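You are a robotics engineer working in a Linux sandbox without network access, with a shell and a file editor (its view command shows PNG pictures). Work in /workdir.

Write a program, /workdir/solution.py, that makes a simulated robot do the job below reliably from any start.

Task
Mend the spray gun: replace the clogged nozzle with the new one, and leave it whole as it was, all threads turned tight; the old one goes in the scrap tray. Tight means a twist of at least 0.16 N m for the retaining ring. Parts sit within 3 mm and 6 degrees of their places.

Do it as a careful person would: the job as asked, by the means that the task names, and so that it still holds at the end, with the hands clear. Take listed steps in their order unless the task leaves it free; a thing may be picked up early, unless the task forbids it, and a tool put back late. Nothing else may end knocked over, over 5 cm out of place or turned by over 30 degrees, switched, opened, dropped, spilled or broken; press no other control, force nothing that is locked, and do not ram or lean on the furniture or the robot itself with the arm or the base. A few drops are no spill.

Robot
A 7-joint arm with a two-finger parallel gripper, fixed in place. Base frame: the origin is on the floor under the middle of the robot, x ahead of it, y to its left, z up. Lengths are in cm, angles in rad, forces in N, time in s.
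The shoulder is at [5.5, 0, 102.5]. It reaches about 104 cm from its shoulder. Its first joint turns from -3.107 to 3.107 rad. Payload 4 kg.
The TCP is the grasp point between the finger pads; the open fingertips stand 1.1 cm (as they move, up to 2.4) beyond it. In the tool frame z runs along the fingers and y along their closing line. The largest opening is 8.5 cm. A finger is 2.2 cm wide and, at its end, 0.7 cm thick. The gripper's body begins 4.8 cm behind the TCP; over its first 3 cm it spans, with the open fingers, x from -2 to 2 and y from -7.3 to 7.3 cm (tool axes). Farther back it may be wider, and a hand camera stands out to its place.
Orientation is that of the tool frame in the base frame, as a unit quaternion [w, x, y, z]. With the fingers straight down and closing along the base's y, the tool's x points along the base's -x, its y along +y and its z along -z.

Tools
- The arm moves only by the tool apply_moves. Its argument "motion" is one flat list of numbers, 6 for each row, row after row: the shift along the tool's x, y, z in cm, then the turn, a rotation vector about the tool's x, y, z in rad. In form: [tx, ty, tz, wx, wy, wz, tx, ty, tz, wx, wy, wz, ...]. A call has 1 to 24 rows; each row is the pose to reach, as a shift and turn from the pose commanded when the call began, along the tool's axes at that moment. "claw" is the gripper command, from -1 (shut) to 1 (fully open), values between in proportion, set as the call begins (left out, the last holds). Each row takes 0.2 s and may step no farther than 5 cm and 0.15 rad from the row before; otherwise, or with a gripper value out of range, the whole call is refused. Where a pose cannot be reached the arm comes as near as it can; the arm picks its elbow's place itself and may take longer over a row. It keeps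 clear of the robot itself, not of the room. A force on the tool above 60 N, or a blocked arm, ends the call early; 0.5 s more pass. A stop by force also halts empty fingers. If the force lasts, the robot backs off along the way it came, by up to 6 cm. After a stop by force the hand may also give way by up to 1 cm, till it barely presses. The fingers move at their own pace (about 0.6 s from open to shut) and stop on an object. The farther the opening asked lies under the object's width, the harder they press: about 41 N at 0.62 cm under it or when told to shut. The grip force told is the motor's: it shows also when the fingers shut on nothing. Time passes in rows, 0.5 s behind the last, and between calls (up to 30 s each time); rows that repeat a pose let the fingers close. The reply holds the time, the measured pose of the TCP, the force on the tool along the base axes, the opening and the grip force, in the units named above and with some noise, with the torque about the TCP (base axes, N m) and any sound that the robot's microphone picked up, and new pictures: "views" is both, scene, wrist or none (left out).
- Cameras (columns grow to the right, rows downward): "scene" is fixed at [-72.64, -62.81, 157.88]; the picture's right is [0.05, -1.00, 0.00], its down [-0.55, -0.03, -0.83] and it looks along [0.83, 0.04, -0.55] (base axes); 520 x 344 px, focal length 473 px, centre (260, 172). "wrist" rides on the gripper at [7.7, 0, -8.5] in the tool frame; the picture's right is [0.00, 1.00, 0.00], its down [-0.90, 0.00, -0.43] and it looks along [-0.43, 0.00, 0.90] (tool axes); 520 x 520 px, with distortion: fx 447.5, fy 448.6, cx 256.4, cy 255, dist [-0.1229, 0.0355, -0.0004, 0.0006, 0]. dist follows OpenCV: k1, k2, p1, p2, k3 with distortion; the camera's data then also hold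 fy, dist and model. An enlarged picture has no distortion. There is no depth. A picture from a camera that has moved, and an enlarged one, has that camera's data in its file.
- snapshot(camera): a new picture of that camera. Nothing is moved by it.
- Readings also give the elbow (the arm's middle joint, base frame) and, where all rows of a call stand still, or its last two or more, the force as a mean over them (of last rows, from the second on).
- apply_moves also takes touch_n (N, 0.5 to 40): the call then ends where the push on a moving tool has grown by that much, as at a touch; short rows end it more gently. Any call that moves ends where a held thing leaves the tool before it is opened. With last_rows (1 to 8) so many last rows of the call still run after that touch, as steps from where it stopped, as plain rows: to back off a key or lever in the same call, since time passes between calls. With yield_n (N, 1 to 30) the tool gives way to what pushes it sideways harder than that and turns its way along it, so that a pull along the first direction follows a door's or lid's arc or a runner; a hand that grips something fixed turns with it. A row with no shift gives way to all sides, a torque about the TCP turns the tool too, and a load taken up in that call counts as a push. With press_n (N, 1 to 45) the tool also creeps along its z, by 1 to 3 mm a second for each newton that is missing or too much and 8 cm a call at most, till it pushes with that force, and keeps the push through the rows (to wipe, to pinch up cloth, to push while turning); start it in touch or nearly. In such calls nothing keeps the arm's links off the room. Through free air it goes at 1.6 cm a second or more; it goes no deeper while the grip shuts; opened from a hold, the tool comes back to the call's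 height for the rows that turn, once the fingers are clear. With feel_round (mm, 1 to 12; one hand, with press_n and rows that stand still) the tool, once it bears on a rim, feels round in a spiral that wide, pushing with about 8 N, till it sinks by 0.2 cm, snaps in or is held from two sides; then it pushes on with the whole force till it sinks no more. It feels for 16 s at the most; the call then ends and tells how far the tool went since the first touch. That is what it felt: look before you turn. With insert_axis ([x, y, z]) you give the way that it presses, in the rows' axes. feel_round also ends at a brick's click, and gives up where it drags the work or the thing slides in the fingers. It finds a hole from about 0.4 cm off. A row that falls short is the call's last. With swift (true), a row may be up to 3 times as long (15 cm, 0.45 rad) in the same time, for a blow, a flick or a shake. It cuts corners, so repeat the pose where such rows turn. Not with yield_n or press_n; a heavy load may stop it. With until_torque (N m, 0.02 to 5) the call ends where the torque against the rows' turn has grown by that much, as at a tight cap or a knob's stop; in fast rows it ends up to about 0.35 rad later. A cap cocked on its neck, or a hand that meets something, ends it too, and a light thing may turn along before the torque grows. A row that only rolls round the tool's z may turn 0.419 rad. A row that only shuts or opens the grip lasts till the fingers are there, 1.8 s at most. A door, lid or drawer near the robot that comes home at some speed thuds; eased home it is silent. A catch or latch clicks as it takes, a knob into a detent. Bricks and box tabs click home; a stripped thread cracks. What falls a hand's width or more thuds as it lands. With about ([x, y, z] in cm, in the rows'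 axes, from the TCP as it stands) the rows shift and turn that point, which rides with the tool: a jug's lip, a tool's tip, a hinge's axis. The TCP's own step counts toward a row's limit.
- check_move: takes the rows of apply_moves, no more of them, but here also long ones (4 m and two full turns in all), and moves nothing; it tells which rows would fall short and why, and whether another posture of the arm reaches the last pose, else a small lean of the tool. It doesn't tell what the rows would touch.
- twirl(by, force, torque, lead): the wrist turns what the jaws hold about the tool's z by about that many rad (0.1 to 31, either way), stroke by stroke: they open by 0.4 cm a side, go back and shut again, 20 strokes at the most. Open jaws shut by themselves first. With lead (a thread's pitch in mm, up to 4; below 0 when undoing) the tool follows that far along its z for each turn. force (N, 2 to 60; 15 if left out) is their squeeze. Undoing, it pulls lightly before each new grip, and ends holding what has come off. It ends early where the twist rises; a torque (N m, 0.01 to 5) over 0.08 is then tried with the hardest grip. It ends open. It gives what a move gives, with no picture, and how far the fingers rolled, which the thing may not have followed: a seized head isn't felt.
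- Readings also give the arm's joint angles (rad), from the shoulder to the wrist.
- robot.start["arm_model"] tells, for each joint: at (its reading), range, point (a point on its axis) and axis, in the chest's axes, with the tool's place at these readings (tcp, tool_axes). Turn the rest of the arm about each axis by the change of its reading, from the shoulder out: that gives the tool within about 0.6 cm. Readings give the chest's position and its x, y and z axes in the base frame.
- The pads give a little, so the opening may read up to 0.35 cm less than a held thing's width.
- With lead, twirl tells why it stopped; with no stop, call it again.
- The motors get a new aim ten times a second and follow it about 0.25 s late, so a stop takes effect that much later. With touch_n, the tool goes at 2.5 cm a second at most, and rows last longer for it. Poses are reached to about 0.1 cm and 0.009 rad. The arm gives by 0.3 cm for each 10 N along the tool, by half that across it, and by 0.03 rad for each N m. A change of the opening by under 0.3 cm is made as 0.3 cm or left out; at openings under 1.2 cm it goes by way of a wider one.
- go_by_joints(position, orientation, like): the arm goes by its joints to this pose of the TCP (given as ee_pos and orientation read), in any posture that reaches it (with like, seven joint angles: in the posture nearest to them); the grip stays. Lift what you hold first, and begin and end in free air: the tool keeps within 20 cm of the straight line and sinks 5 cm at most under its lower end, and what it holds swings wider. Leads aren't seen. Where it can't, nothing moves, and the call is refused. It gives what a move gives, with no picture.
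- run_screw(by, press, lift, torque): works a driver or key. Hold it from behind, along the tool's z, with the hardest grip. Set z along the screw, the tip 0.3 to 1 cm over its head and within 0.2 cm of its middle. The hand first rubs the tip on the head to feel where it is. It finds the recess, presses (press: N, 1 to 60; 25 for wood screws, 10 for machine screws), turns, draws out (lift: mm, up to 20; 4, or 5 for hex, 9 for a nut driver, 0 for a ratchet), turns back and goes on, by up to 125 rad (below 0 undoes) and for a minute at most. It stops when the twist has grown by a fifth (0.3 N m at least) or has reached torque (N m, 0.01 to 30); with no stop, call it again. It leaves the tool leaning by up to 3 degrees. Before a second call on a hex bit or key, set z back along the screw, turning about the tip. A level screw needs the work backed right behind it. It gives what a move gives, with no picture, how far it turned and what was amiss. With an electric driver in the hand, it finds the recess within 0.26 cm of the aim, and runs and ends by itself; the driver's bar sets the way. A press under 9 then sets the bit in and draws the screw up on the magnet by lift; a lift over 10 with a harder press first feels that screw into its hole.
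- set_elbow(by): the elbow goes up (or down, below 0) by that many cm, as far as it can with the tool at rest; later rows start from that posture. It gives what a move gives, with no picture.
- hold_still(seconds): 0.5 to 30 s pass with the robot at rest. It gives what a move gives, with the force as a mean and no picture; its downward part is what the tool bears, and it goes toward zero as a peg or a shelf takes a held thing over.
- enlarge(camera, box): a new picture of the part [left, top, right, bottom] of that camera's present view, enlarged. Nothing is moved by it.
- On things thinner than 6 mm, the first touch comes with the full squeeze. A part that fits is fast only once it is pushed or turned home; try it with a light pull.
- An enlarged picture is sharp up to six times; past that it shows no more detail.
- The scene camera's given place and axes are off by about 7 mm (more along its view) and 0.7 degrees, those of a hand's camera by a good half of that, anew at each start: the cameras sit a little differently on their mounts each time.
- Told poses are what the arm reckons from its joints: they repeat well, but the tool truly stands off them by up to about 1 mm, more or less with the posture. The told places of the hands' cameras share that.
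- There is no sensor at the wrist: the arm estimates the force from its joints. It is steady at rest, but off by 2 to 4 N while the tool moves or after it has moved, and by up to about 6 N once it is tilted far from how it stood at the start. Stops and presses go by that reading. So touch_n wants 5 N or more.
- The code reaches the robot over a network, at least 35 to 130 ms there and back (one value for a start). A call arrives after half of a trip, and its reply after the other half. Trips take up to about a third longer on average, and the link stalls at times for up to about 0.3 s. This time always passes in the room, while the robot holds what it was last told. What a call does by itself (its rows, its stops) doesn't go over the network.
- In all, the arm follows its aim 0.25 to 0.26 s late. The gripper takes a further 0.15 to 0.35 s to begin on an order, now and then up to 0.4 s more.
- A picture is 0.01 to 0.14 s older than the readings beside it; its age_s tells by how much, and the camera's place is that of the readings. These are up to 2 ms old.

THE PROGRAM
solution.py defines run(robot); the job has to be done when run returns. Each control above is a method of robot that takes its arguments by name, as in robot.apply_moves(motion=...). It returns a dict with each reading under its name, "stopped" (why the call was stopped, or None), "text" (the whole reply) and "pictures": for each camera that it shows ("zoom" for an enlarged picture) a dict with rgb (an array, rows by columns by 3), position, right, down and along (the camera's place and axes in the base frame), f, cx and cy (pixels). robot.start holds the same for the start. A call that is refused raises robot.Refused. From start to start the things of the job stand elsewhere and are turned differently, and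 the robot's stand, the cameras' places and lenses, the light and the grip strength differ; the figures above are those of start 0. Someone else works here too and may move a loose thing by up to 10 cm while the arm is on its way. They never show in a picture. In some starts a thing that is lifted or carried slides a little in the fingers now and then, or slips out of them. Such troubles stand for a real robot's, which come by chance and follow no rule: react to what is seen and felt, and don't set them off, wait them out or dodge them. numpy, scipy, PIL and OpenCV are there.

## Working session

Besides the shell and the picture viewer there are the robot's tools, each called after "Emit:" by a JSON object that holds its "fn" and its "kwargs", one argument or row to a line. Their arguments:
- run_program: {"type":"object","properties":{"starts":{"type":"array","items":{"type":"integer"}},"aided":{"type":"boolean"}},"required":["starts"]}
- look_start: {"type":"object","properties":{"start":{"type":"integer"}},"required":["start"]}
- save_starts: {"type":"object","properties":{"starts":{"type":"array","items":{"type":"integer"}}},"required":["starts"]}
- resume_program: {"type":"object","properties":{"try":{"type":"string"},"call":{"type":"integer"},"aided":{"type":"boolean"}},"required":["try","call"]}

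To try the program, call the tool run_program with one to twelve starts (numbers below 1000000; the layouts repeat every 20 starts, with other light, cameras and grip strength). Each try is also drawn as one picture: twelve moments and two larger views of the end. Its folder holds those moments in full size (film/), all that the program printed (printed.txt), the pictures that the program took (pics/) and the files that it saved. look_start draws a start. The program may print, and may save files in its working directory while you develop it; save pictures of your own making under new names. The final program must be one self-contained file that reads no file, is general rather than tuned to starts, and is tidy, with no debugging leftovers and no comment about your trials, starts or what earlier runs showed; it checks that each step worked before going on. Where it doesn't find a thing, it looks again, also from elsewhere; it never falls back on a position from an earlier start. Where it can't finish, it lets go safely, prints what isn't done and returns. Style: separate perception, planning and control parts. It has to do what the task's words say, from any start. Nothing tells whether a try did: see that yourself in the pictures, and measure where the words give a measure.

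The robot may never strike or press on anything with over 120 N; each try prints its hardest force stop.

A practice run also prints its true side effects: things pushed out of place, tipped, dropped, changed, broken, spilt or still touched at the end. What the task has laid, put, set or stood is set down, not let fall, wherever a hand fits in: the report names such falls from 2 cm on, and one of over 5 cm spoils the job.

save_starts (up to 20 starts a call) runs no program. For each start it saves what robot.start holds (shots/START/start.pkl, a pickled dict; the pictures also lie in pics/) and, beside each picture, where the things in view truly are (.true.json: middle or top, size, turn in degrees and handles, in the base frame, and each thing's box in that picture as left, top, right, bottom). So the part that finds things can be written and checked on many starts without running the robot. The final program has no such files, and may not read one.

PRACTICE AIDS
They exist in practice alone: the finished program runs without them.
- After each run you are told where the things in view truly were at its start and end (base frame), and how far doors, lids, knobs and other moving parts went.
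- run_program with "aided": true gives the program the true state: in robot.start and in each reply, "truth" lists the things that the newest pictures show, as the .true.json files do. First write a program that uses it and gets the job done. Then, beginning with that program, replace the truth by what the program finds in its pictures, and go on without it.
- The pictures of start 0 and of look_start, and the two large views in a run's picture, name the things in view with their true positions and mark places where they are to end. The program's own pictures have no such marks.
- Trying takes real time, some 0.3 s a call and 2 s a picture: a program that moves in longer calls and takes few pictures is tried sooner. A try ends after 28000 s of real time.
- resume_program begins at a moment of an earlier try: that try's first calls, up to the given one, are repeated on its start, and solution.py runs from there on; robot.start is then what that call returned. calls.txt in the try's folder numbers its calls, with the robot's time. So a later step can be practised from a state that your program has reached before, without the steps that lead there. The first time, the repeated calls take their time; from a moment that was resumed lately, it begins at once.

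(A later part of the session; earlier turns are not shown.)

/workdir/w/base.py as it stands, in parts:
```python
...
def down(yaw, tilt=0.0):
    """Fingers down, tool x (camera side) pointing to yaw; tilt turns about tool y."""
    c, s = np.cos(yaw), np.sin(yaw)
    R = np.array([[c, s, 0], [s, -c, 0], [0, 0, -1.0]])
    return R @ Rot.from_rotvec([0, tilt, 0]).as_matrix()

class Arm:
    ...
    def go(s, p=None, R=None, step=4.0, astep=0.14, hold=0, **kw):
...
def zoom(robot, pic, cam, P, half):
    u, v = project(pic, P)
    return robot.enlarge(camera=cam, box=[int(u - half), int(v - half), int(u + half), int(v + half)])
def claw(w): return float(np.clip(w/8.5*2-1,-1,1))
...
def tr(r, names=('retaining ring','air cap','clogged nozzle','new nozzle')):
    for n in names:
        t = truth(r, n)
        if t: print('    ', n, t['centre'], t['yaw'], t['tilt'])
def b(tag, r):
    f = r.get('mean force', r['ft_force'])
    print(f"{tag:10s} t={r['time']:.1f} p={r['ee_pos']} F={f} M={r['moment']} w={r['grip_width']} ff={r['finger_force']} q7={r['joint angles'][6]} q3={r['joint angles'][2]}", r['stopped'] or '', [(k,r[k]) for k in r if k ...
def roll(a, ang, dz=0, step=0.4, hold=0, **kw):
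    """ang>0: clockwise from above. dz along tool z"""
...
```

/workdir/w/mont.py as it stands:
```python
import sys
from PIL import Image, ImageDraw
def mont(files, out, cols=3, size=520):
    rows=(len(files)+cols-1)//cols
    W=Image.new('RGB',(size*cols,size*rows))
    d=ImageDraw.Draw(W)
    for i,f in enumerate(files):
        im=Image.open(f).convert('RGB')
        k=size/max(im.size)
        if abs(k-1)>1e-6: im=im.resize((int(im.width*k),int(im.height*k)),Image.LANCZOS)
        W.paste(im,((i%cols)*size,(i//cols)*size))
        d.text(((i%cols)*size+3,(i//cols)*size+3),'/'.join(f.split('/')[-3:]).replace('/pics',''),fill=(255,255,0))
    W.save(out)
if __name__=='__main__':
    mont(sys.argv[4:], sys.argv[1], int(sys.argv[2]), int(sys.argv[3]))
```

Emit:
{"fn": "run_program", "kwargs": {
  "starts": [1],
  "aided": true
}}

```text
start 1: the program ran to its end; ended at 74 s after 34 calls; force stops 0; side effects: gn ring is still touched; picture: runs/005_start1/film.png
truly, at the start (base frame, cm): new nozzle middle [18.3, -46.1, 75.7], turned -67.0 degrees; air cap middle [23.3, -54.5, 84.4], turned -135.0 degrees; retaining ring middle [23.3, -54.5, 82.5], turned -135.0 degrees; scrap tray top [10.6, -67.2, 74.4], turned -135.0 degrees; masking cap middle [43.8, -24.1, 76.6], turned -135.0 degrees; masking cap middle [48.8, -24.1, 76.6], turned -135.0 degrees; masking cap middle [48.9, -19.0, 76.6], turned -135.0 degrees; medium masking plug middle [50.8, -29.8, 76.1], turned -135.0 degrees; medium masking plug middle [54.5, -26.1, 76.1], turned -135.0 degrees; large masking plug middle [56.2, -31.5, 76.1], turned -135.0 degrees
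truly, at the end (base frame, cm): new nozzle middle [18.3, -46.1, 75.7], turned -67.0 degrees; air cap middle [23.4, -54.4, 84.4], turned -135.0 degrees; retaining ring middle [23.4, -54.4, 89.4], turned 45.0 degrees; scrap tray top [10.6, -67.2, 74.4], turned -135.0 degrees; leaflet middle [28.8, -73.6, 87.3], turned -138.0 degrees; scrap tray middle [10.6, -67.2, 75.5], turned -135.0 degrees; masking cap middle [43.8, -24.1, 76.6], turned -135.0 degrees; medium masking plug middle [50.8, -29.8, 76.1], turned -135.0 degrees; masking cap middle [48.8, -24.1, 76.6], turned -135.0 degrees; large masking plug middle [56.2, -31.5, 76.1], turned -135.0 degrees; medium masking plug middle [54.5, -26.1, 76.1], turned -135.0 degrees
grip       t=34.6 p=[23.33, -54.55, 84.06] F=[1.76, -2.29, 0.04] M=[0.1, 0.21, 0.0] w=4.36 ff=17.8 q7=-1.73 q3=1.243  []
turn       t=37.8 p=[23.2, -54.47, 84.16] F=[0.76, -0.61, -0.08] M=[-0.2, 0.3, 0.01] w=4.36 ff=17.7 q7=0.164 q3=-1.016  []
open       t=38.8 p=[23.37, -54.48, 84.23] F=[1.36, 0.21, -1.57] M=[-0.25, 0.05, 0.0] w=5.61 ff=0.1 q7=0.162 q3=-1.016  []
back       t=42.3 p=[23.24, -54.49, 84.2] F=[1.1, 0.8, 0.3] M=[-0.09, 0.13, 0.03] w=5.61 ff=0.1 q7=-1.73 q3=1.244  []
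grip       t=44.6 p=[23.23, -54.51, 84.21] F=[1.03, 0.74, 0.61] M=[-0.15, 0.16, 0.03] w=4.36 ff=16.9 q7=-1.731 q3=1.244  []
turn       t=47.8 p=[23.27, -54.52, 84.27] F=[-1.47, 0.36, -2.52] M=[-0.2, 0.28, 0.03] w=4.36 ff=17.3 q7=0.166 q3=-1.021  []
pull       t=49.2 p=[23.27, -54.52, 84.27] F=[-0.89, -1.21, -8.17] M=[-0.25, 0.27, 0.06] w=4.36 ff=17.1 q7=0.166 q3=-1.019  []
     retaining ring [23.3, -54.5, 82.8] 45.0 0
open       t=51.2 p=[23.33, -54.45, 84.26] F=[0.38, -0.13, -2.42] M=[0.03, 0.13, 0.0] w=5.61 ff=0.0 q7=0.164 q3=-1.018  []
back       t=54.2 p=[23.38, -54.42, 84.27] F=[0.8, 0.7, 0.2] M=[-0.1, 0.08, -0.02] w=5.61 ff=0.0 q7=-1.74 q3=1.239  []
grip       t=55.8 p=[23.31, -54.54, 84.3] F=[1.13, -1.47, 0.3] M=[-0.05, 0.17, -0.03] w=4.36 ff=17.3 q7=-1.738 q3=1.239  []
turn       t=59.0 p=[23.22, -54.49, 84.35] F=[-1.1, 0.97, -0.5] M=[-0.02, 0.19, 0.11] w=4.36 ff=17.8 q7=0.159 q3=-1.026  []
pull       t=60.4 p=[23.22, -54.49, 84.36] F=[-0.87, -1.51, -5.94] M=[-0.04, 0.19, 0.09] w=4.36 ff=18.1 q7=0.159 q3=-1.025  []
     retaining ring [23.3, -54.5, 82.9] -135.0 0
open       t=62.2 p=[23.33, -54.47, 84.4] F=[0.13, -0.26, -0.58] M=[0.06, 0.07, 0.06] w=5.61 ff=0.0 q7=0.162 q3=-1.026  []
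back       t=65.2 p=[23.37, -54.49, 84.37] F=[0.8, -0.6, -0.3] M=[0.06, 0.11, 0.04] w=5.61 ff=0.1 q7=-1.744 q3=1.239  []
grip       t=66.6 p=[23.33, -54.52, 84.37] F=[0.11, -0.95, -0.38] M=[-0.06, 0.12, 0.05] w=4.36 ff=17.6 q7=-1.744 q3=1.239  []
turn       t=69.8 p=[23.28, -54.48, 84.37] F=[-1.56, -0.1, 0.29] M=[-0.02, -0.08, -0.03] w=4.36 ff=18.2 q7=0.162 q3=-1.028  []
pull       t=71.2 p=[23.38, -54.43, 84.83] F=[-1.63, -0.4, -0.4] M=[-0.1, -0.24, -0.04] w=4.36 ff=17.1 q7=0.164 q3=-1.03  []
     retaining ring [23.5, -54.4, 83.4] 45.0 0
lift       t=73.6 p=[23.32, -54.43, 90.8] F=[1.66, -0.48, -1.35] M=[0.06, 0.22, -0.07] w=4.36 ff=18.3 q7=0.22 q3=-1.051  []
     retaining ring [23.4, -54.4, 89.4] 45.0 0
     air cap [23.4, -54.4, 84.4] -135.0 0
     new nozzle [18.3, -46.1, 75.7] -67.0 0
```

```bash
cd /workdir; cat runs/005_start1/printed.txt | cut -c1-220
```

```text
at ring    t=4.5 p=[23.34, -54.46, 83.87] F=[1.0, -1.2, 0.7] M=[0.11, 0.01, 0.08] w=6.05 ff=0.1 q7=-2.011 q3=0.661  []
grip       t=6.3 p=[23.26, -54.52, 83.86] F=[0.42, -1.69, -0.06] M=[0.06, 0.11, 0.06] w=4.36 ff=17.4 q7=-2.011 q3=0.663  []
turn       t=9.9 p=[23.26, -54.5, 83.91] F=[-1.99, -0.48, -0.24] M=[-0.22, 0.26, -0.01] w=4.36 ff=17.2 q7=0.166 q3=-1.011  []
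open       t=11.1 p=[23.35, -54.48, 83.93] F=[-0.07, 0.17, -0.46] M=[-0.17, 0.09, -0.03] w=5.61 ff=0.2 q7=0.164 q3=-1.011  []
back       t=14.0 p=[23.39, -54.5, 83.98] F=[1.8, 0.9, 0.1] M=[-0.2, 0.17, 0.06] w=5.61 ff=0.1 q7=-1.733 q3=1.243  []
grip       t=15.6 p=[23.33, -54.54, 84.0] F=[2.35, -0.36, 0.89] M=[-0.19, 0.23, 0.06] w=4.36 ff=17.5 q7=-1.73 q3=1.241  []
turn       t=18.8 p=[23.16, -54.45, 84.05] F=[-0.72, 1.65, 0.04] M=[0.12, 0.29, -0.01] w=4.36 ff=17.8 q7=0.168 q3=-1.016  []
open       t=20.0 p=[23.32, -54.47, 84.02] F=[0.12, 0.87, 0.08] M=[-0.04, -0.04, 0.02] w=5.61 ff=0.1 q7=0.168 q3=-1.012  []
back       t=23.5 p=[23.28, -54.48, 83.98] F=[2.6, -0.5, 1.1] M=[0.16, 0.35, 0.06] w=5.61 ff=0.1 q7=-1.735 q3=1.239  []
grip       t=25.7 p=[23.27, -54.51, 84.01] F=[2.38, -0.78, 0.79] M=[0.16, 0.37, 0.08] w=4.36 ff=17.6 q7=-1.735 q3=1.239  []
turn       t=28.9 p=[23.26, -54.53, 84.09] F=[-0.36, 0.34, -0.42] M=[-0.11, 0.39, -0.07] w=4.36 ff=17.2 q7=0.164 q3=-1.012  []
open       t=30.1 p=[23.37, -54.46, 84.09] F=[1.03, 0.16, -1.31] M=[0.07, 0.15, -0.05] w=5.61 ff=0.1 q7=0.162 q3=-1.012  []
back       t=33.0 p=[23.37, -54.48, 84.07] F=[0.9, -0.6, -0.4] M=[0.06, 0.08, -0.03] w=5.61 ff=0.0 q7=-1.731 q3=1.243  []
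grip       t=34.6 p=[23.33, -54.55, 84.06] F=[1.76, -2.29, 0.04] M=[0.1, 0.21, 0.0] w=4.36 ff=17.8 q7=-1.73 q3=1.243  []
turn       t=37.8 p=[23.2, -54.47, 84.16] F=[0.76, -0.61, -0.08] M=[-0.2, 0.3, 0.01] w=4.36 ff=17.7 q7=0.164 q3=-1.016  []
open       t=38.8 p=[23.37, -54.48, 84.23] F=[1.36, 0.21, -1.57] M=[-0.25, 0.05, 0.0] w=5.61 ff=0.1 q7=0.162 q3=-1.016  []
back       t=42.3 p=[23.24, -54.49, 84.2] F=[1.1, 0.8, 0.3] M=[-0.09, 0.13, 0.03] w=5.61 ff=0.1 q7=-1.73 q3=1.244  []
grip       t=44.6 p=[23.23, -54.51, 84.21] F=[1.03, 0.74, 0.61] M=[-0.15, 0.16, 0.03] w=4.36 ff=16.9 q7=-1.731 q3=1.244  []
turn       t=47.8 p=[23.27, -54.52, 84.27] F=[-1.47, 0.36, -2.52] M=[-0.2, 0.28, 0.03] w=4.36 ff=17.3 q7=0.166 q3=-1.021  []
pull       t=49.2 p=[23.27, -54.52, 84.27] F=[-0.89, -1.21, -8.17] M=[-0.25, 0.27, 0.06] w=4.36 ff=17.1 q7=0.166 q3=-1.019  []
     retaining ring [23.3, -54.5, 82.8] 45.0 0
open       t=51.2 p=[23.33, -54.45, 84.26] F=[0.38, -0.13, -2.42] M=[0.03, 0.13, 0.0] w=5.61 ff=0.0 q7=0.164 q3=-1.018  []
back       t=54.2 p=[23.38, -54.42, 84.27] F=[0.8, 0.7, 0.2] M=[-0.1, 0.08, -0.02] w=5.61 ff=0.0 q7=-1.74 q3=1.239  []
grip       t=55.8 p=[23.31, -54.54, 84.3] F=[1.13, -1.47, 0.3] M=[-0.05, 0.17, -0.03] w=4.36 ff=17.3 q7=-1.738 q3=1.239  []
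turn       t=59.0 p=[23.22, -54.49, 84.35] F=[-1.1, 0.97, -0.5] M=[-0.02, 0.19, 0.11] w=4.36 ff=17.8 q7=0.159 q3=-1.026  []
pull       t=60.4 p=[23.22, -54.49, 84.36] F=[-0.87, -1.51, -5.94] M=[-0.04, 0.19, 0.09] w=4.36 ff=18.1 q7=0.159 q3=-1.025  []
     retaining ring [23.3, -54.5, 82.9] -135.0 0
open       t=62.2 p=[23.33, -54.47, 84.4] F=[0.13, -0.26, -0.58] M=[0.06, 0.07, 0.06] w=5.61 ff=0.0 q7=0.162 q3=-1.026  []
back       t=65.2 p=[23.37, -54.49, 84.37] F=[0.8, -0.6, -0.3] M=[0.06, 0.11, 0.04] w=5.61 ff=0.1 q7=-1.744 q3=1.239  []
grip       t=66.6 p=[23.33, -54.52, 84.37] F=[0.11, -0.95, -0.38] M=[-0.06, 0.12, 0.05] w=4.36 ff=17.6 q7=-1.744 q3=1.239  []
turn       t=69.8 p=[23.28, -54.48, 84.37] F=[-1.56, -0.1, 0.29] M=[-0.02, -0.08, -0.03] w=4.36 ff=18.2 q7=0.162 q3=-1.028  []
pull       t=71.2 p=[23.38, -54.43, 84.83] F=[-1.63, -0.4, -0.4] M=[-0.1, -0.24, -0.04] w=4.36 ff=17.1 q7=0.164 q3=-1.03  []
     retaining ring [23.5, -54.4, 83.4] 45.0 0
lift       t=73.6 p=[23.32, -54.43, 90.8] F=[1.66, -0.48, -1.35] M=[0.06, 0.22, -0.07] w=4.36 ff=18.3 q7=0.22 q3=-1.051  []
     retaining ring [23.4, -54.4, 89.4] 45.0 0
     air cap [23.4, -54.4, 84.4] -135.0 0
     new nozzle [18.3, -46.1, 75.7] -67.0 0
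```

```bash
cd /workdir; cat w/base.py > solution.py; cat >> solution.py <<'EOF'
def run(robot):
    a = Arm(robot)
    g = np.array([23.3,-54.5,0]); 
    eu = np.array([1,1,0])/2**.5; ev = np.array([-1,1,0])/2**.5
    yaw = np.radians(135)
    Y = np.radians(200)
    r = a.go(g+[0,0,92], down(Y)); 
    spot = g + ev*10 - eu*8
    r = a.go(spot+[0,0,92], down(Y), views='wrist'); 
    zoom(robot, r['pictures']['wrist'], 'wrist', a.p-[0,0,1.4], 150)
    r = a.go(spot+[0,0,77.2], down(Y), hold=2); b('over', r)
    r = a.go(spot+[0,0,75.8], down(Y), step=0.1, touch_n=6); b('touch', r)
    r = a.go(hold=2); b('still', r)
    r = a.go(claw=claw(6)); b('open', r)
    r = a.go(spot+[0,0,84], down(Y), views='wrist'); tr(r)
    zoom(robot, r['pictures']['wrist'], 'wrist', spot+[0,0,75], 80)
    r = a.go(spot+[0,0,92], down(Y))
    r = a.go(g+ev*4+[0,0,90], down(yaw,-0.5), views='wrist'); tr(r)
    zoom(robot, r['pictures']['wrist'], 'wrist', g+[0,0,83], 100)
    r = a.go(g+[0,0,92], down(np.radians(225)), claw=claw(4.5))
    r = a.go(g+[0,0,85.9], step=1, views='wrist'); b('at cap', r)
    r = a.go(claw=claw(2.5), hold=1); b('grip', r)
    r = a.go(g+[0,0,86.4], hold=2); b('pull', r)
    r = a.go(g+[0,0,91], step=1, views='wrist'); b('lift', r); tr(r)
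    zoom(robot, r['pictures']['wrist'], 'wrist', g+[0,0,86], 150)
    spot = g + ev*10 + eu*9
    r = a.go(spot+[0,0,91]); 
    r = a.go(spot+[0,0,78.2], hold=2); b('over', r)
    r = a.go(spot+[0,0,76.6], step=0.1, touch_n=6); b('touch', r)
    r = a.go(claw=claw(5)); b('open', r)
    r = a.go(spot+[0,0,84], views='wrist'); tr(r)
    zoom(robot, r['pictures']['wrist'], 'wrist', spot+[0,0,75], 80)
    r = a.go(spot+[0,0,92])
    r = a.go(g+ev*4+[0,0,90], down(yaw,-0.5), views='wrist'); tr(r)
    zoom(robot, r['pictures']['wrist'], 'wrist', g+[0,0,83], 80)
    r = a.go(g+[0,0,92], down(np.radians(225)), claw=claw(3.5), views='wrist')
    zoom(robot, r['pictures']['wrist'], 'wrist', g+[0,0,83], 80)
EOF
```

```text
(no output)
```

Emit:
{"fn": "resume_program", "kwargs": {
  "try": "005_start1",
  "call": 34,
  "aided": true
}}

```text
start 1: the program ran to its end; ended at 117 s after 29 calls; force stops 0; side effects: none; picture: runs/006_start1/film.png
truly, at the start (base frame, cm): new nozzle middle [18.3, -46.1, 75.7], turned -67.0 degrees; air cap middle [23.3, -54.5, 84.4], turned -135.0 degrees; retaining ring middle [23.3, -54.5, 82.5], turned -135.0 degrees; scrap tray top [10.6, -67.2, 74.4], turned -135.0 degrees; masking cap middle [43.8, -24.1, 76.6], turned -135.0 degrees; masking cap middle [48.8, -24.1, 76.6], turned -135.0 degrees; masking cap middle [48.9, -19.0, 76.6], turned -135.0 degrees; medium masking plug middle [50.8, -29.8, 76.1], turned -135.0 degrees; medium masking plug middle [54.5, -26.1, 76.1], turned -135.0 degrees; large masking plug middle [56.2, -31.5, 76.1], turned -135.0 degrees
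truly, at the end (base frame, cm): new nozzle middle [18.3, -46.1, 75.7], turned -67.0 degrees; air cap middle [22.5, -41.0, 75.8], turned -135.0 degrees; retaining ring middle [10.6, -53.1, 74.8], turned -85.0 degrees; clogged nozzle middle [23.3, -54.4, 83.2], turned -135.0 degrees; scrap tray top [10.6, -67.2, 74.4], turned -135.0 degrees; leaflet middle [28.8, -73.6, 87.3], turned -138.0 degrees; scrap tray middle [10.6, -67.2, 75.5], turned -135.0 degrees; masking cap middle [43.8, -24.1, 76.6], turned -135.0 degrees; medium masking plug middle [50.8, -29.8, 76.1], turned -135.0 degrees; masking cap middle [48.8, -24.1, 76.6], turned -135.0 degrees; large masking plug middle [56.2, -31.5, 76.1], turned -135.0 degrees
as much as was asked; the commanded pose now lies on the row's line, as far along as the tool got [('stopped in row 13', "the force on the tool changed by as much as was asked; the commanded pose now lies on the row's line, as far along as the tool got")]
still      t=85.4 p=[10.56, -53.15, 76.3] F=[0.92, -0.27, 0.75] M=[-0.03, 0.1, 0.03] w=4.36 ff=18.3 q7=-1.712 q3=-0.501  []
open       t=86.4 p=[10.56, -53.15, 76.3] F=[0.92, -0.41, 0.59] M=[-0.02, 0.09, 0.04] w=6.01 ff=0.0 q7=-1.712 q3=-0.501  []
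     retaining ring [10.6, -53.1, 74.8] -85.0 0
     air cap [23.4, -54.4, 84.4] -135.0 0
     new nozzle [18.3, -46.1, 75.7] -67.0 0
     retaining ring [10.6, -53.1, 74.8] -85.0 0
     air cap [23.4, -54.4, 84.4] -135.0 0
     new nozzle [18.3, -46.1, 75.7] -67.0 0
at cap     t=96.6 p=[23.36, -54.45, 85.85] F=[0.9, 0.7, -0.1] M=[-0.16, 0.06, 0.07] w=4.51 ff=0.1 q7=-1.464 q3=-0.653  []
grip       t=98.1 p=[23.35, -54.45, 85.87] F=[0.86, 0.67, -0.11] M=[-0.15, 0.06, 0.07] w=2.64 ff=17.3 q7=-1.464 q3=-0.653  []
pull       t=99.3 p=[23.33, -54.43, 86.32] F=[1.28, 1.02, -0.89] M=[-0.19, 0.11, -0.03] w=2.64 ff=17.3 q7=-1.461 q3=-0.653  []
lift       t=100.9 p=[23.35, -54.41, 90.96] F=[1.6, -2.0, -2.3] M=[0.22, 0.14, -0.05] w=2.64 ff=16.6 q7=-1.426 q3=-0.658  []
     retaining ring [10.6, -53.1, 74.8] -85.0 0
     air cap [23.4, -54.4, 89.5] -135.0 0
     clogged nozzle [23.3, -54.4, 83.2] -135.0 0
     new nozzle [18.3, -46.1, 75.7] -67.0 0
over       t=104.2 p=[22.63, -40.93, 78.13] F=[1.74, 0.12, -1.48] M=[-0.02, 0.19, 0.01] w=2.64 ff=16.7 q7=-1.744 q3=-0.588  []
touch      t=107.3 p=[22.57, -40.99, 77.27] F=[0.5, 0.5, 2.4] M=[-0.02, 0.02, 0.07] w=2.64 ff=17.2 q7=-1.749 q3=-0.571 stopped in row 12: the force on the tool changed by as much as was asked; the commanded pose now lies on the row's line, as far along as the tool got [('stopped in row 12', "the force on the tool changed by as much as was asked; the commanded pose now lies on the row's line, as far along as the tool got")]
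open       t=108.5 p=[22.57, -40.98, 77.26] F=[0.52, 0.53, 2.18] M=[-0.05, 0.03, 0.07] w=4.95 ff=0.1 q7=-1.749 q3=-0.571  []
     retaining ring [10.6, -53.1, 74.8] -85.0 0
     air cap [22.5, -41.0, 75.8] -135.0 0
     clogged nozzle [23.3, -54.4, 83.2] -135.0 0
     new nozzle [18.3, -46.1, 75.7] -67.0 0
     retaining ring [10.6, -53.1, 74.8] -85.0 0
     air cap [22.5, -41.0, 75.8] -135.0 0
     clogged nozzle [23.3, -54.4, 83.2] -135.0 0
     new nozzle [18.3, -46.1, 75.7] -67.0 0
```

```bash
cd /workdir; ls runs/006_start1/pics/*.png; python3 w/mont.py w/m.png 4 390 $(ls runs/006_start1/pics/*.png | grep -v scene | tail -12)
```

```text
runs/006_start1/pics/046_scene.png
runs/006_start1/pics/046_wrist.png
runs/006_start1/pics/048_wrist.png
runs/006_start1/pics/050_zoom.png
runs/006_start1/pics/056_wrist.png
runs/006_start1/pics/057_zoom.png
runs/006_start1/pics/059_wrist.png
runs/006_start1/pics/061_zoom.png
runs/006_start1/pics/063_wrist.png
runs/006_start1/pics/067_wrist.png
runs/006_start1/pics/068_zoom.png
runs/006_start1/pics/075_wrist.png
runs/006_start1/pics/076_zoom.png
runs/006_start1/pics/078_wrist.png
runs/006_start1/pics/079_zoom.png
runs/006_start1/pics/080_wrist.png
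runs/006_start1/pics/082_zoom.png
```

View /workdir/w/m.png

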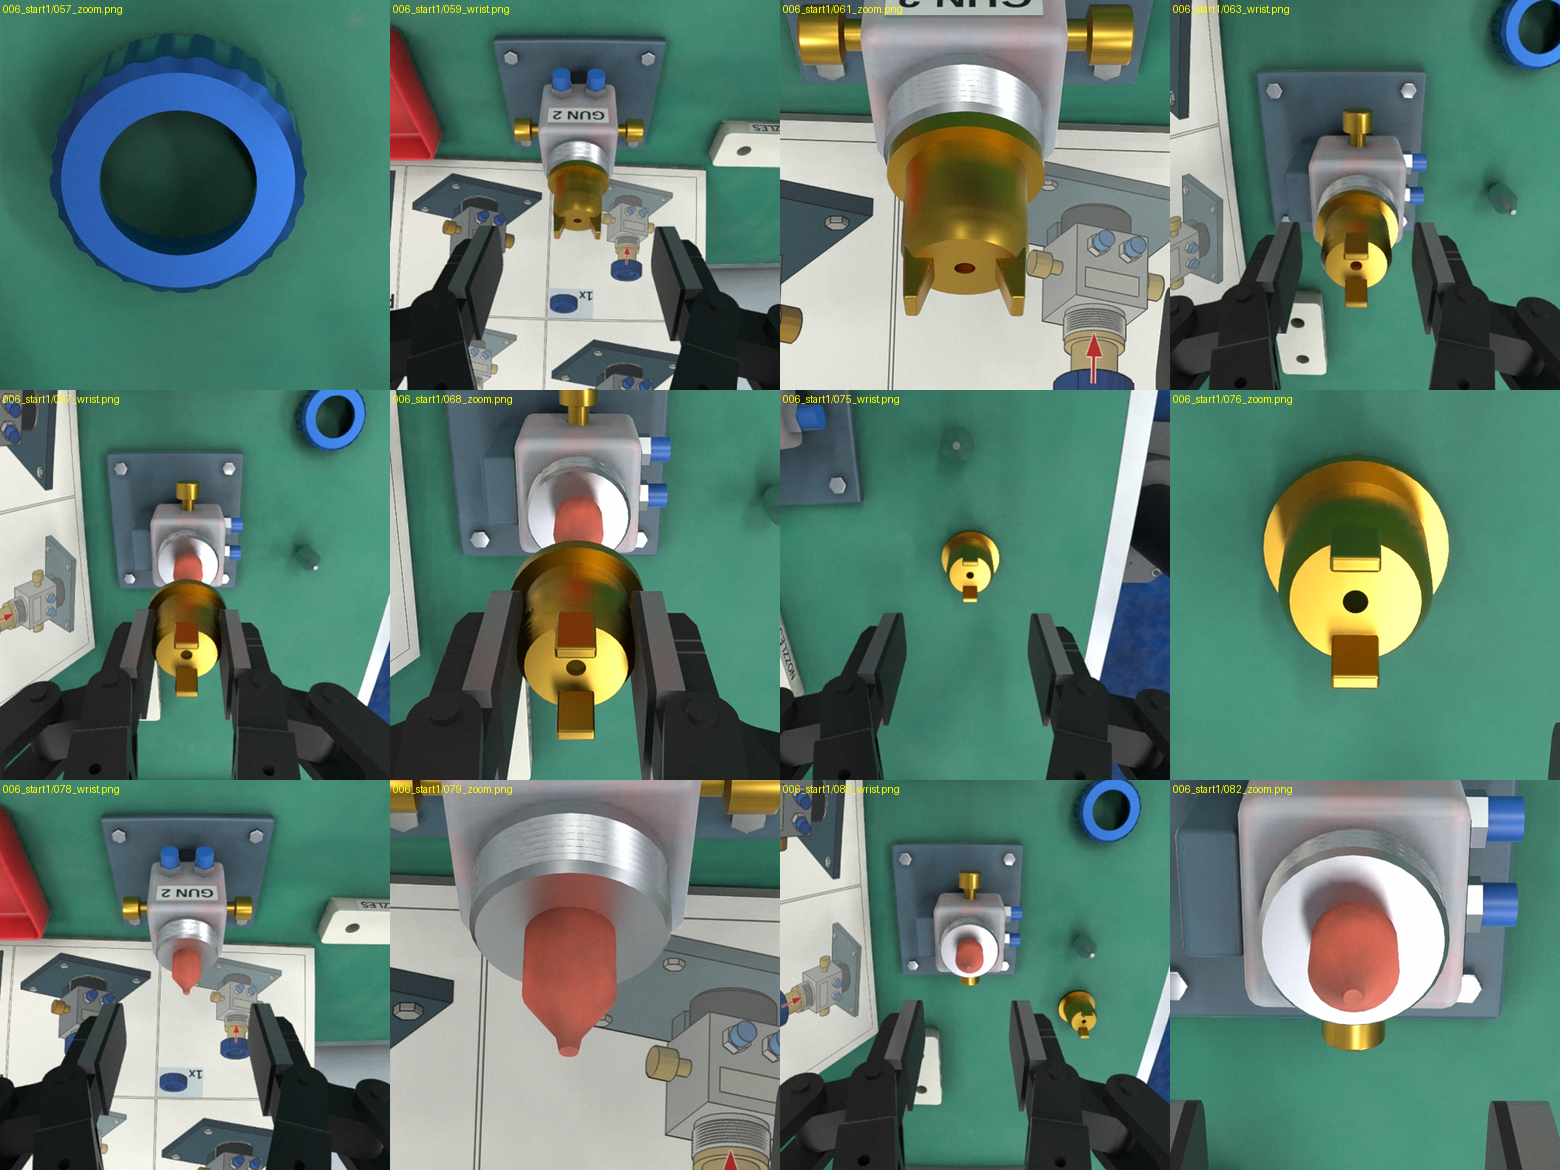

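```bash
cd /workdir; tail -3 runs/006_start1/calls.txt; cat w/base.py > solution.py; cat >> solution.py <<'EOF'
def run(robot):
    a = Arm(robot)
    g = np.array([23.3,-54.5,0]); 
    eu = np.array([1,1,0])/2**.5; ev = np.array([-1,1,0])/2**.5
    yaw = np.radians(135)
    Y = np.radians(225)
    r = a.go(g+[0,0,85.3], down(Y), step=1, views='wrist'); b('at noz', r)
    r = a.go(claw=claw(1.4), hold=1); b('grip', r)
    r = a.go(g+[0,0,85.7], hold=2); b('pull', r)
    if r['ee_pos'][2] < 85.5: return
    r = a.go(g+[0,0,86.2], hold=2); b('pull', r)
    r = a.go(g+[0,0,91], step=1, views='wrist'); b('lift', r); tr(r)
    zoom(robot, r['pictures']['wrist'], 'wrist', g+[0,0,86], 120)
    spot = np.array([10.6,-67.2,0])
    r = a.go(spot+[0,0,91], views='wrist'); 
    r = a.go(spot+[0,0,79.2], hold=2); b('over', r)
    r = a.go(spot+[0,0,77.6], step=0.1, touch_n=6); b('touch', r)
    r = a.go(claw=claw(3.5)); b('open', r)
    r = a.go(spot+[0,0,84], views='wrist'); tr(r)
    r = a.go(spot+[0,0,92])
    r = a.go(g+ev*4+[0,0,90], down(yaw,-0.5), views='wrist'); tr(r)
    zoom(robot, r['pictures']['wrist'], 'wrist', g+[0,0,83], 80)
    r = a.go(g+[0,0,92], down(np.radians(225)), claw=claw(3.5), views='wrist')
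    zoom(robot, r['pictures']['wrist'], 'wrist', g+[0,0,83], 80)
EOF
```

```text
61 113.8 s enlarge
62 116.8 s apply_moves
63 117.0 s enlarge
```

Emit:
{"fn": "resume_program", "kwargs": {
  "try": "006_start1",
  "call": 63,
  "aided": true
}}

```text
start 1: the program ran to its end; ended at 142 s after 16 calls; force stops 0; side effects: none; picture: runs/007_start1/film.png
truly, at the start (base frame, cm): new nozzle middle [18.3, -46.1, 75.7], turned -67.0 degrees; air cap middle [23.3, -54.5, 84.4], turned -135.0 degrees; retaining ring middle [23.3, -54.5, 82.5], turned -135.0 degrees; scrap tray top [10.6, -67.2, 74.4], turned -135.0 degrees; masking cap middle [43.8, -24.1, 76.6], turned -135.0 degrees; masking cap middle [48.8, -24.1, 76.6], turned -135.0 degrees; masking cap middle [48.9, -19.0, 76.6], turned -135.0 degrees; medium masking plug middle [50.8, -29.8, 76.1], turned -135.0 degrees; medium masking plug middle [54.5, -26.1, 76.1], turned -135.0 degrees; large masking plug middle [56.2, -31.5, 76.1], turned -135.0 degrees
truly, at the end (base frame, cm): new nozzle middle [18.3, -46.1, 75.7], turned -67.0 degrees; air cap middle [22.5, -41.0, 75.8], turned -135.0 degrees; retaining ring middle [10.6, -53.1, 74.8], turned -85.0 degrees; clogged nozzle middle [10.6, -67.2, 76.1], turned -136.0 degrees; scrap tray top [10.6, -67.2, 74.4], turned -135.0 degrees; leaflet middle [28.8, -73.6, 87.3], turned -138.0 degrees; scrap tray middle [10.6, -67.2, 75.5], turned -135.0 degrees; masking cap middle [43.8, -24.1, 76.6], turned -135.0 degrees; medium masking plug middle [50.8, -29.8, 76.1], turned -135.0 degrees; masking cap middle [48.8, -24.1, 76.6], turned -135.0 degrees; large masking plug middle [56.2, -31.5, 76.1], turned -135.0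 degrees; medium masking plug middle [54.5, -26.1, 76.1], turned -135.0 degrees
at noz     t=119.0 p=[23.33, -54.46, 85.32] F=[1.0, -1.0, 0.8] M=[0.13, 0.06, 0.03] w=3.48 ff=0.0 q7=-1.452 q3=-0.628  []
grip       t=120.6 p=[23.3, -54.47, 85.35] F=[0.77, -1.18, 0.71] M=[0.16, 0.03, 0.03] w=1.61 ff=17.5 q7=-1.452 q3=-0.628  []
pull       t=121.8 p=[23.29, -54.46, 85.76] F=[0.14, -1.19, -1.46] M=[0.21, 0.0, -0.04] w=1.61 ff=17.8 q7=-1.449 q3=-0.628  []
pull       t=123.0 p=[23.33, -54.51, 86.24] F=[0.02, -0.71, -0.52] M=[0.1, -0.02, 0.03] w=1.61 ff=18.1 q7=-1.445 q3=-0.63  []
lift       t=124.7 p=[23.35, -54.42, 91.09] F=[1.1, -1.7, -0.8] M=[0.08, 0.06, -0.14] w=1.61 ff=17.6 q7=-1.421 q3=-0.658  []
     retaining ring [10.6, -53.1, 74.8] -85.0 0
     air cap [22.5, -41.0, 75.8] -135.0 0
     clogged nozzle [23.4, -54.4, 89.0] -135.0 0
     new nozzle [18.3, -46.1, 75.7] -67.0 0
over       t=128.2 p=[10.63, -67.15, 79.2] F=[0.6, 0.26, -0.56] M=[-0.07, 0.04, 0.03] w=1.61 ff=18.1 q7=-1.096 q3=-0.592  []
touch      t=132.2 p=[10.57, -67.18, 78.23] F=[1.7, 2.0, 1.3] M=[-0.33, 0.21, 0.07] w=1.61 ff=17.7 q7=-1.096 q3=-0.583 stopped in row 17: the force on the tool changed by as much as was asked; the commanded pose now lies on the row's line, as far along as the tool got [('stopped in row 17', "the force on the tool changed by as much as was asked; the commanded pose now lies on the row's line, as far along as the tool got")]
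open       t=133.4 p=[10.58, -67.18, 78.22] F=[1.7, 1.9, 0.98] M=[-0.33, 0.22, 0.07] w=3.48 ff=0.0 q7=-1.096 q3=-0.583  []
     retaining ring [10.6, -53.1, 74.8] -85.0 0
     air cap [22.5, -41.0, 75.8] -135.0 0
     clogged nozzle [10.6, -67.2, 76.1] -136.0 0
     new nozzle [18.3, -46.1, 75.7] -67.0 0
     retaining ring [10.6, -53.1, 74.8] -85.0 0
     air cap [22.5, -41.0, 75.8] -135.0 0
     clogged nozzle [10.6, -67.2, 76.1] -136.0 0
     new nozzle [18.3, -46.1, 75.7] -67.0 0
```

```bash
cd /workdir; python3 w/mont.py w/m.png 4 390 $(ls runs/007_start1/pics/*.png | grep -v scene | tail -8); tail -3 runs/007_start1/calls.txt
```

```text
77 138.7 s enlarge
78 141.7 s apply_moves
79 141.8 s enlarge
```

View /workdir/w/m.png

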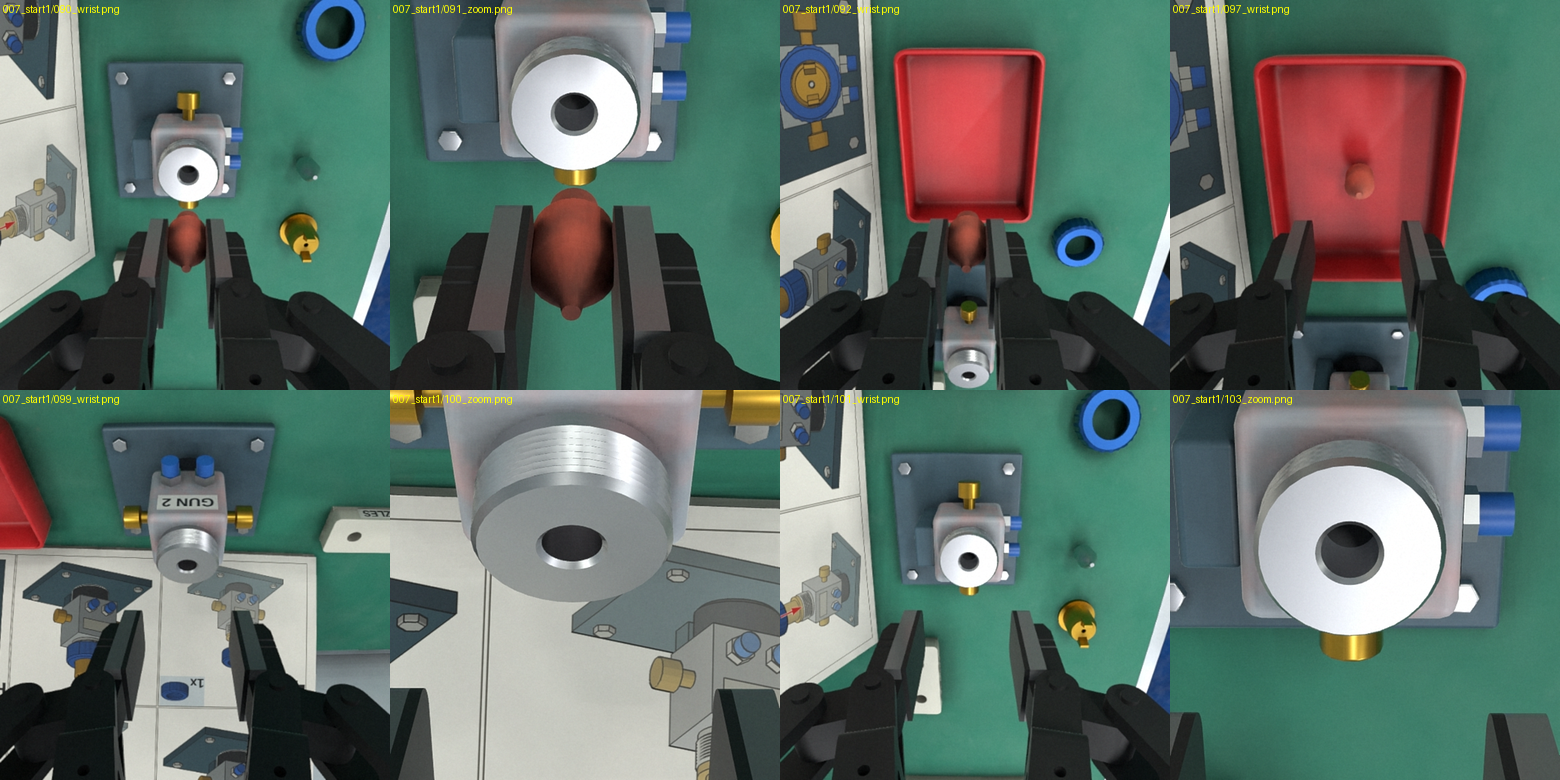

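```bash
cd /workdir; cat w/base.py > solution.py; cat >> solution.py <<'EOF'
def run(robot):
    a = Arm(robot)
    g = np.array([23.3,-54.5,0]); 
    Y = np.radians(225)
    n = np.array([18.3,-46.1,0])
    r = a.go(n+[0,0,92], down(Y), claw=claw(3.0))
    r = a.go(n+[0,0,82], views='wrist'); zoom(robot, r['pictures']['wrist'], 'wrist', n+[0,0,75.7], 60)
    r = a.go(n+[0,0,77.7], step=1, views='wrist'); b('at noz', r)
    r = a.go(claw=claw(1.4), hold=1); b('grip', r)
    r = a.go(n+[0,0,88], views='wrist'); b('lift', r); tr(r)
    zoom(robot, r['pictures']['wrist'], 'wrist', a.p-[0,0,2], 80)
    r = a.go(g+[0,0,88])
    r = a.go(g+[0,0,86.7], hold=2, views='wrist'); b('over', r); tr(r)
    zoom(robot, r['pictures']['wrist'], 'wrist', a.p-[0,0,3], 80)
    r = a.go(g+[0,0,84.7], step=0.1, touch_n=6, views='wrist'); b('touch', r); tr(r)
    r = a.go(claw=claw(3.5)); b('open', r)
    r = a.go(g+[0,0,92], views='wrist'); tr(r)
    zoom(robot, r['pictures']['wrist'], 'wrist', g+[0,0,83], 80)
    c = np.array([22.55,-41.0,0])
    r = a.go(c+[0,0,92], claw=claw(4.5))
    r = a.go(c+[0,0,77.3], step=2)
    r = a.go(claw=claw(2.5), hold=1); b('grip', r)
    r = a.go(c+[0,0,90]); r = a.go(g+[0,0,90])
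    r = a.go(g+[0,0,87.2], step=0.3, touch_n=6); b('over', r)
    r = a.go(g+[0,0,85.3], step=0.1, touch_n=6, views='wrist'); b('touch', r); tr(r)
    r = a.go(claw=claw(4.5)); b('open', r)
    r = a.go(g+[0,0,92], views='wrist'); tr(r)
    c = np.array([10.58,-53.13,0])
    r = a.go(c+[0,0,92], claw=claw(6))
    r = a.go(c+[0,0,76.5], step=2)
    r = a.go(claw=claw(4.1), hold=1); b('grip', r)
    r = a.go(c+[0,0,90]); r = a.go(g+[0,0,90], down(np.radians(330)))
    r = a.go(g+[0,0,85.8], step=0.3, touch_n=6); b('over', r)
    r = a.go(g+[0,0,84.0], step=0.1, touch_n=6, views='wrist'); b('touch', r); tr(r)
    S = np.pi
    for i in range(10):
        r = roll(a, S, 0.15*S/2/np.pi, step=0.2, hold=2, until_torque=0.25, views='wrist'); b('turn', r); tr(r, ['retaining ring','air cap'])
        if r['stopped']: break
        r = a.go(claw=claw(5.6)); b('open', r)
        r = roll(a, -S); b('back', r)
        r = a.go(hold=1, claw=claw(4.1)); b('grip', r)
    r = a.go(hold=3); b('still', r)
EOF
```

```text
(no output)
```

Emit:
{"fn": "resume_program", "kwargs": {
  "try": "007_start1",
  "call": 79,
  "aided": true
}}

```text
start 1: the program ran to its end; ended at 259 s after 52 calls; force stops 0; side effects: gn ring is still touched; picture: runs/008_start1/film.png
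truly, at the start (base frame, cm): new nozzle middle [18.3, -46.1, 75.7], turned -67.0 degrees; air cap middle [23.3, -54.5, 84.4], turned -135.0 degrees; retaining ring middle [23.3, -54.5, 82.5], turned -135.0 degrees; scrap tray top [10.6, -67.2, 74.4], turned -135.0 degrees; masking cap middle [43.8, -24.1, 76.6], turned -135.0 degrees; masking cap middle [48.8, -24.1, 76.6], turned -135.0 degrees; masking cap middle [48.9, -19.0, 76.6], turned -135.0 degrees; medium masking plug middle [50.8, -29.8, 76.1], turned -135.0 degrees; medium masking plug middle [54.5, -26.1, 76.1], turned -135.0 degrees; large masking plug middle [56.2, -31.5, 76.1], turned -135.0 degrees
truly, at the end (base frame, cm): new nozzle middle [23.3, -54.5, 83.2], turned -66.0 degrees; air cap middle [29.7, -42.1, 75.8], turned -139.0 degrees; retaining ring middle [23.3, -54.5, 82.5], turned 26.0 degrees; clogged nozzle middle [10.6, -67.2, 76.1], turned -136.0 degrees; scrap tray top [10.6, -67.2, 74.4], turned -135.0 degrees; leaflet middle [28.8, -73.6, 87.3], turned -138.0 degrees; scrap tray middle [10.6, -67.2, 75.5], turned -135.0 degrees; masking cap middle [43.8, -24.1, 76.6], turned -135.0 degrees; medium masking plug middle [50.8, -29.8, 76.1], turned -135.0 degrees; masking cap middle [48.8, -24.1, 76.6], turned -135.0 degrees; large masking plug middle [56.2, -31.5, 76.1], turned -135.0 degrees; medium masking plug middle [54.5, -26.1, 76.1], turned -135.0 degrees; masking cap middle [48.9, -19.0, 76.6], turned -135.0 degrees
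.6] F=[0.1, 0.5, 0.3] M=[-0.13, -0.04, -0.06] w=5.63 ff=0.0 q7=0.086 q3=-1.22  []
grip       t=218.2 p=[23.3, -54.52, 84.57] F=[0.2, -0.16, 0.52] M=[-0.02, -0.07, -0.04] w=4.4 ff=17.4 q7=0.086 q3=-1.218  []
turn       t=224.4 p=[23.24, -54.54, 84.5] F=[-2.71, 1.66, 1.68] M=[-0.09, 0.03, 0.0] w=4.4 ff=17.3 q7=-2.751 q3=-0.604  []
     retaining ring [23.3, -54.5, 82.7] -164.0 0
     air cap [29.7, -42.1, 75.8] -139.0 0
open       t=225.7 p=[23.3, -54.55, 84.54] F=[0.42, 0.71, 1.17] M=[-0.11, 0.27, 0.03] w=5.61 ff=0.1 q7=-2.754 q3=-0.604  []
back       t=229.3 p=[23.34, -54.54, 84.47] F=[1.0, -1.1, 0.7] M=[0.17, 0.1, -0.01] w=5.61 ff=0.1 q7=0.079 q3=-1.239  []
grip       t=230.9 p=[23.31, -54.54, 84.57] F=[0.9, -1.54, 2.43] M=[0.34, 0.03, -0.02] w=4.36 ff=17.0 q7=0.08 q3=-1.241  []
turn       t=236.3 p=[23.23, -54.51, 84.51] F=[-0.69, 1.31, 2.99] M=[0.16, 0.19, 0.07] w=4.36 ff=17.6 q7=-2.787 q3=-0.658  []
     retaining ring [23.3, -54.5, 82.6] 16.0 0
     air cap [29.7, -42.1, 75.8] -139.0 0
open       t=238.0 p=[23.23, -54.5, 84.49] F=[1.99, -0.05, -1.09] M=[-0.01, 0.18, 0.04] w=5.61 ff=0.0 q7=-2.789 q3=-0.658  []
back       t=241.5 p=[23.3, -54.58, 84.43] F=[0.2, -0.4, -0.4] M=[0.09, 0.05, -0.01] w=5.61 ff=0.1 q7=0.056 q3=-1.297  []
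grip       t=242.9 p=[23.33, -54.53, 84.41] F=[0.87, -0.01, -0.12] M=[0.09, 0.12, 0.0] w=4.36 ff=17.7 q7=0.056 q3=-1.297  []
turn       t=247.5 p=[23.23, -54.5, 84.32] F=[-1.76, -0.2, 1.71] M=[0.29, 0.15, 0.06] w=4.36 ff=17.6 q7=-2.84 q3=-0.749  []
     retaining ring [23.3, -54.5, 82.5] -165.0 0
     air cap [29.7, -42.1, 75.8] -139.0 0
open       t=248.6 p=[23.32, -54.6, 84.4] F=[0.33, -0.43, 0.84] M=[0.09, 0.12, 0.01] w=5.61 ff=0.1 q7=-2.834 q3=-0.75  []
back       t=252.2 p=[23.34, -54.55, 84.35] F=[0.9, -0.4, 0.6] M=[0.07, 0.16, 0.0] w=5.61 ff=0.1 q7=0.052 q3=-1.321  []
grip       t=253.8 p=[23.34, -54.56, 84.35] F=[0.86, -0.3, 0.6] M=[0.03, 0.17, 0.0] w=4.36 ff=17.4 q7=0.051 q3=-1.319  []
turn       t=257.7 p=[23.2, -54.52, 84.27] F=[-0.5, -1.5, 0.0] M=[0.15, 0.11, -0.32] w=4.36 ff=18.2 q7=-2.684 q3=-0.806 stopped in row 16: the torque grew by the amount asked; the commanded pose is now the measured one [('stopped in row 16', 'the torque grew by the amount asked; the commanded pose is now the measured one')]
     retaining ring [23.3, -54.5, 82.5] 25.0 0
     air cap [29.7, -42.1, 75.8] -139.0 0
still      t=259.1 p=[23.2, -54.52, 84.27] F=[0.19, -1.36, -0.03] M=[0.16, 0.11, -0.33] w=4.36 ff=17.8 q7=-2.681 q3=-0.808  []
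```

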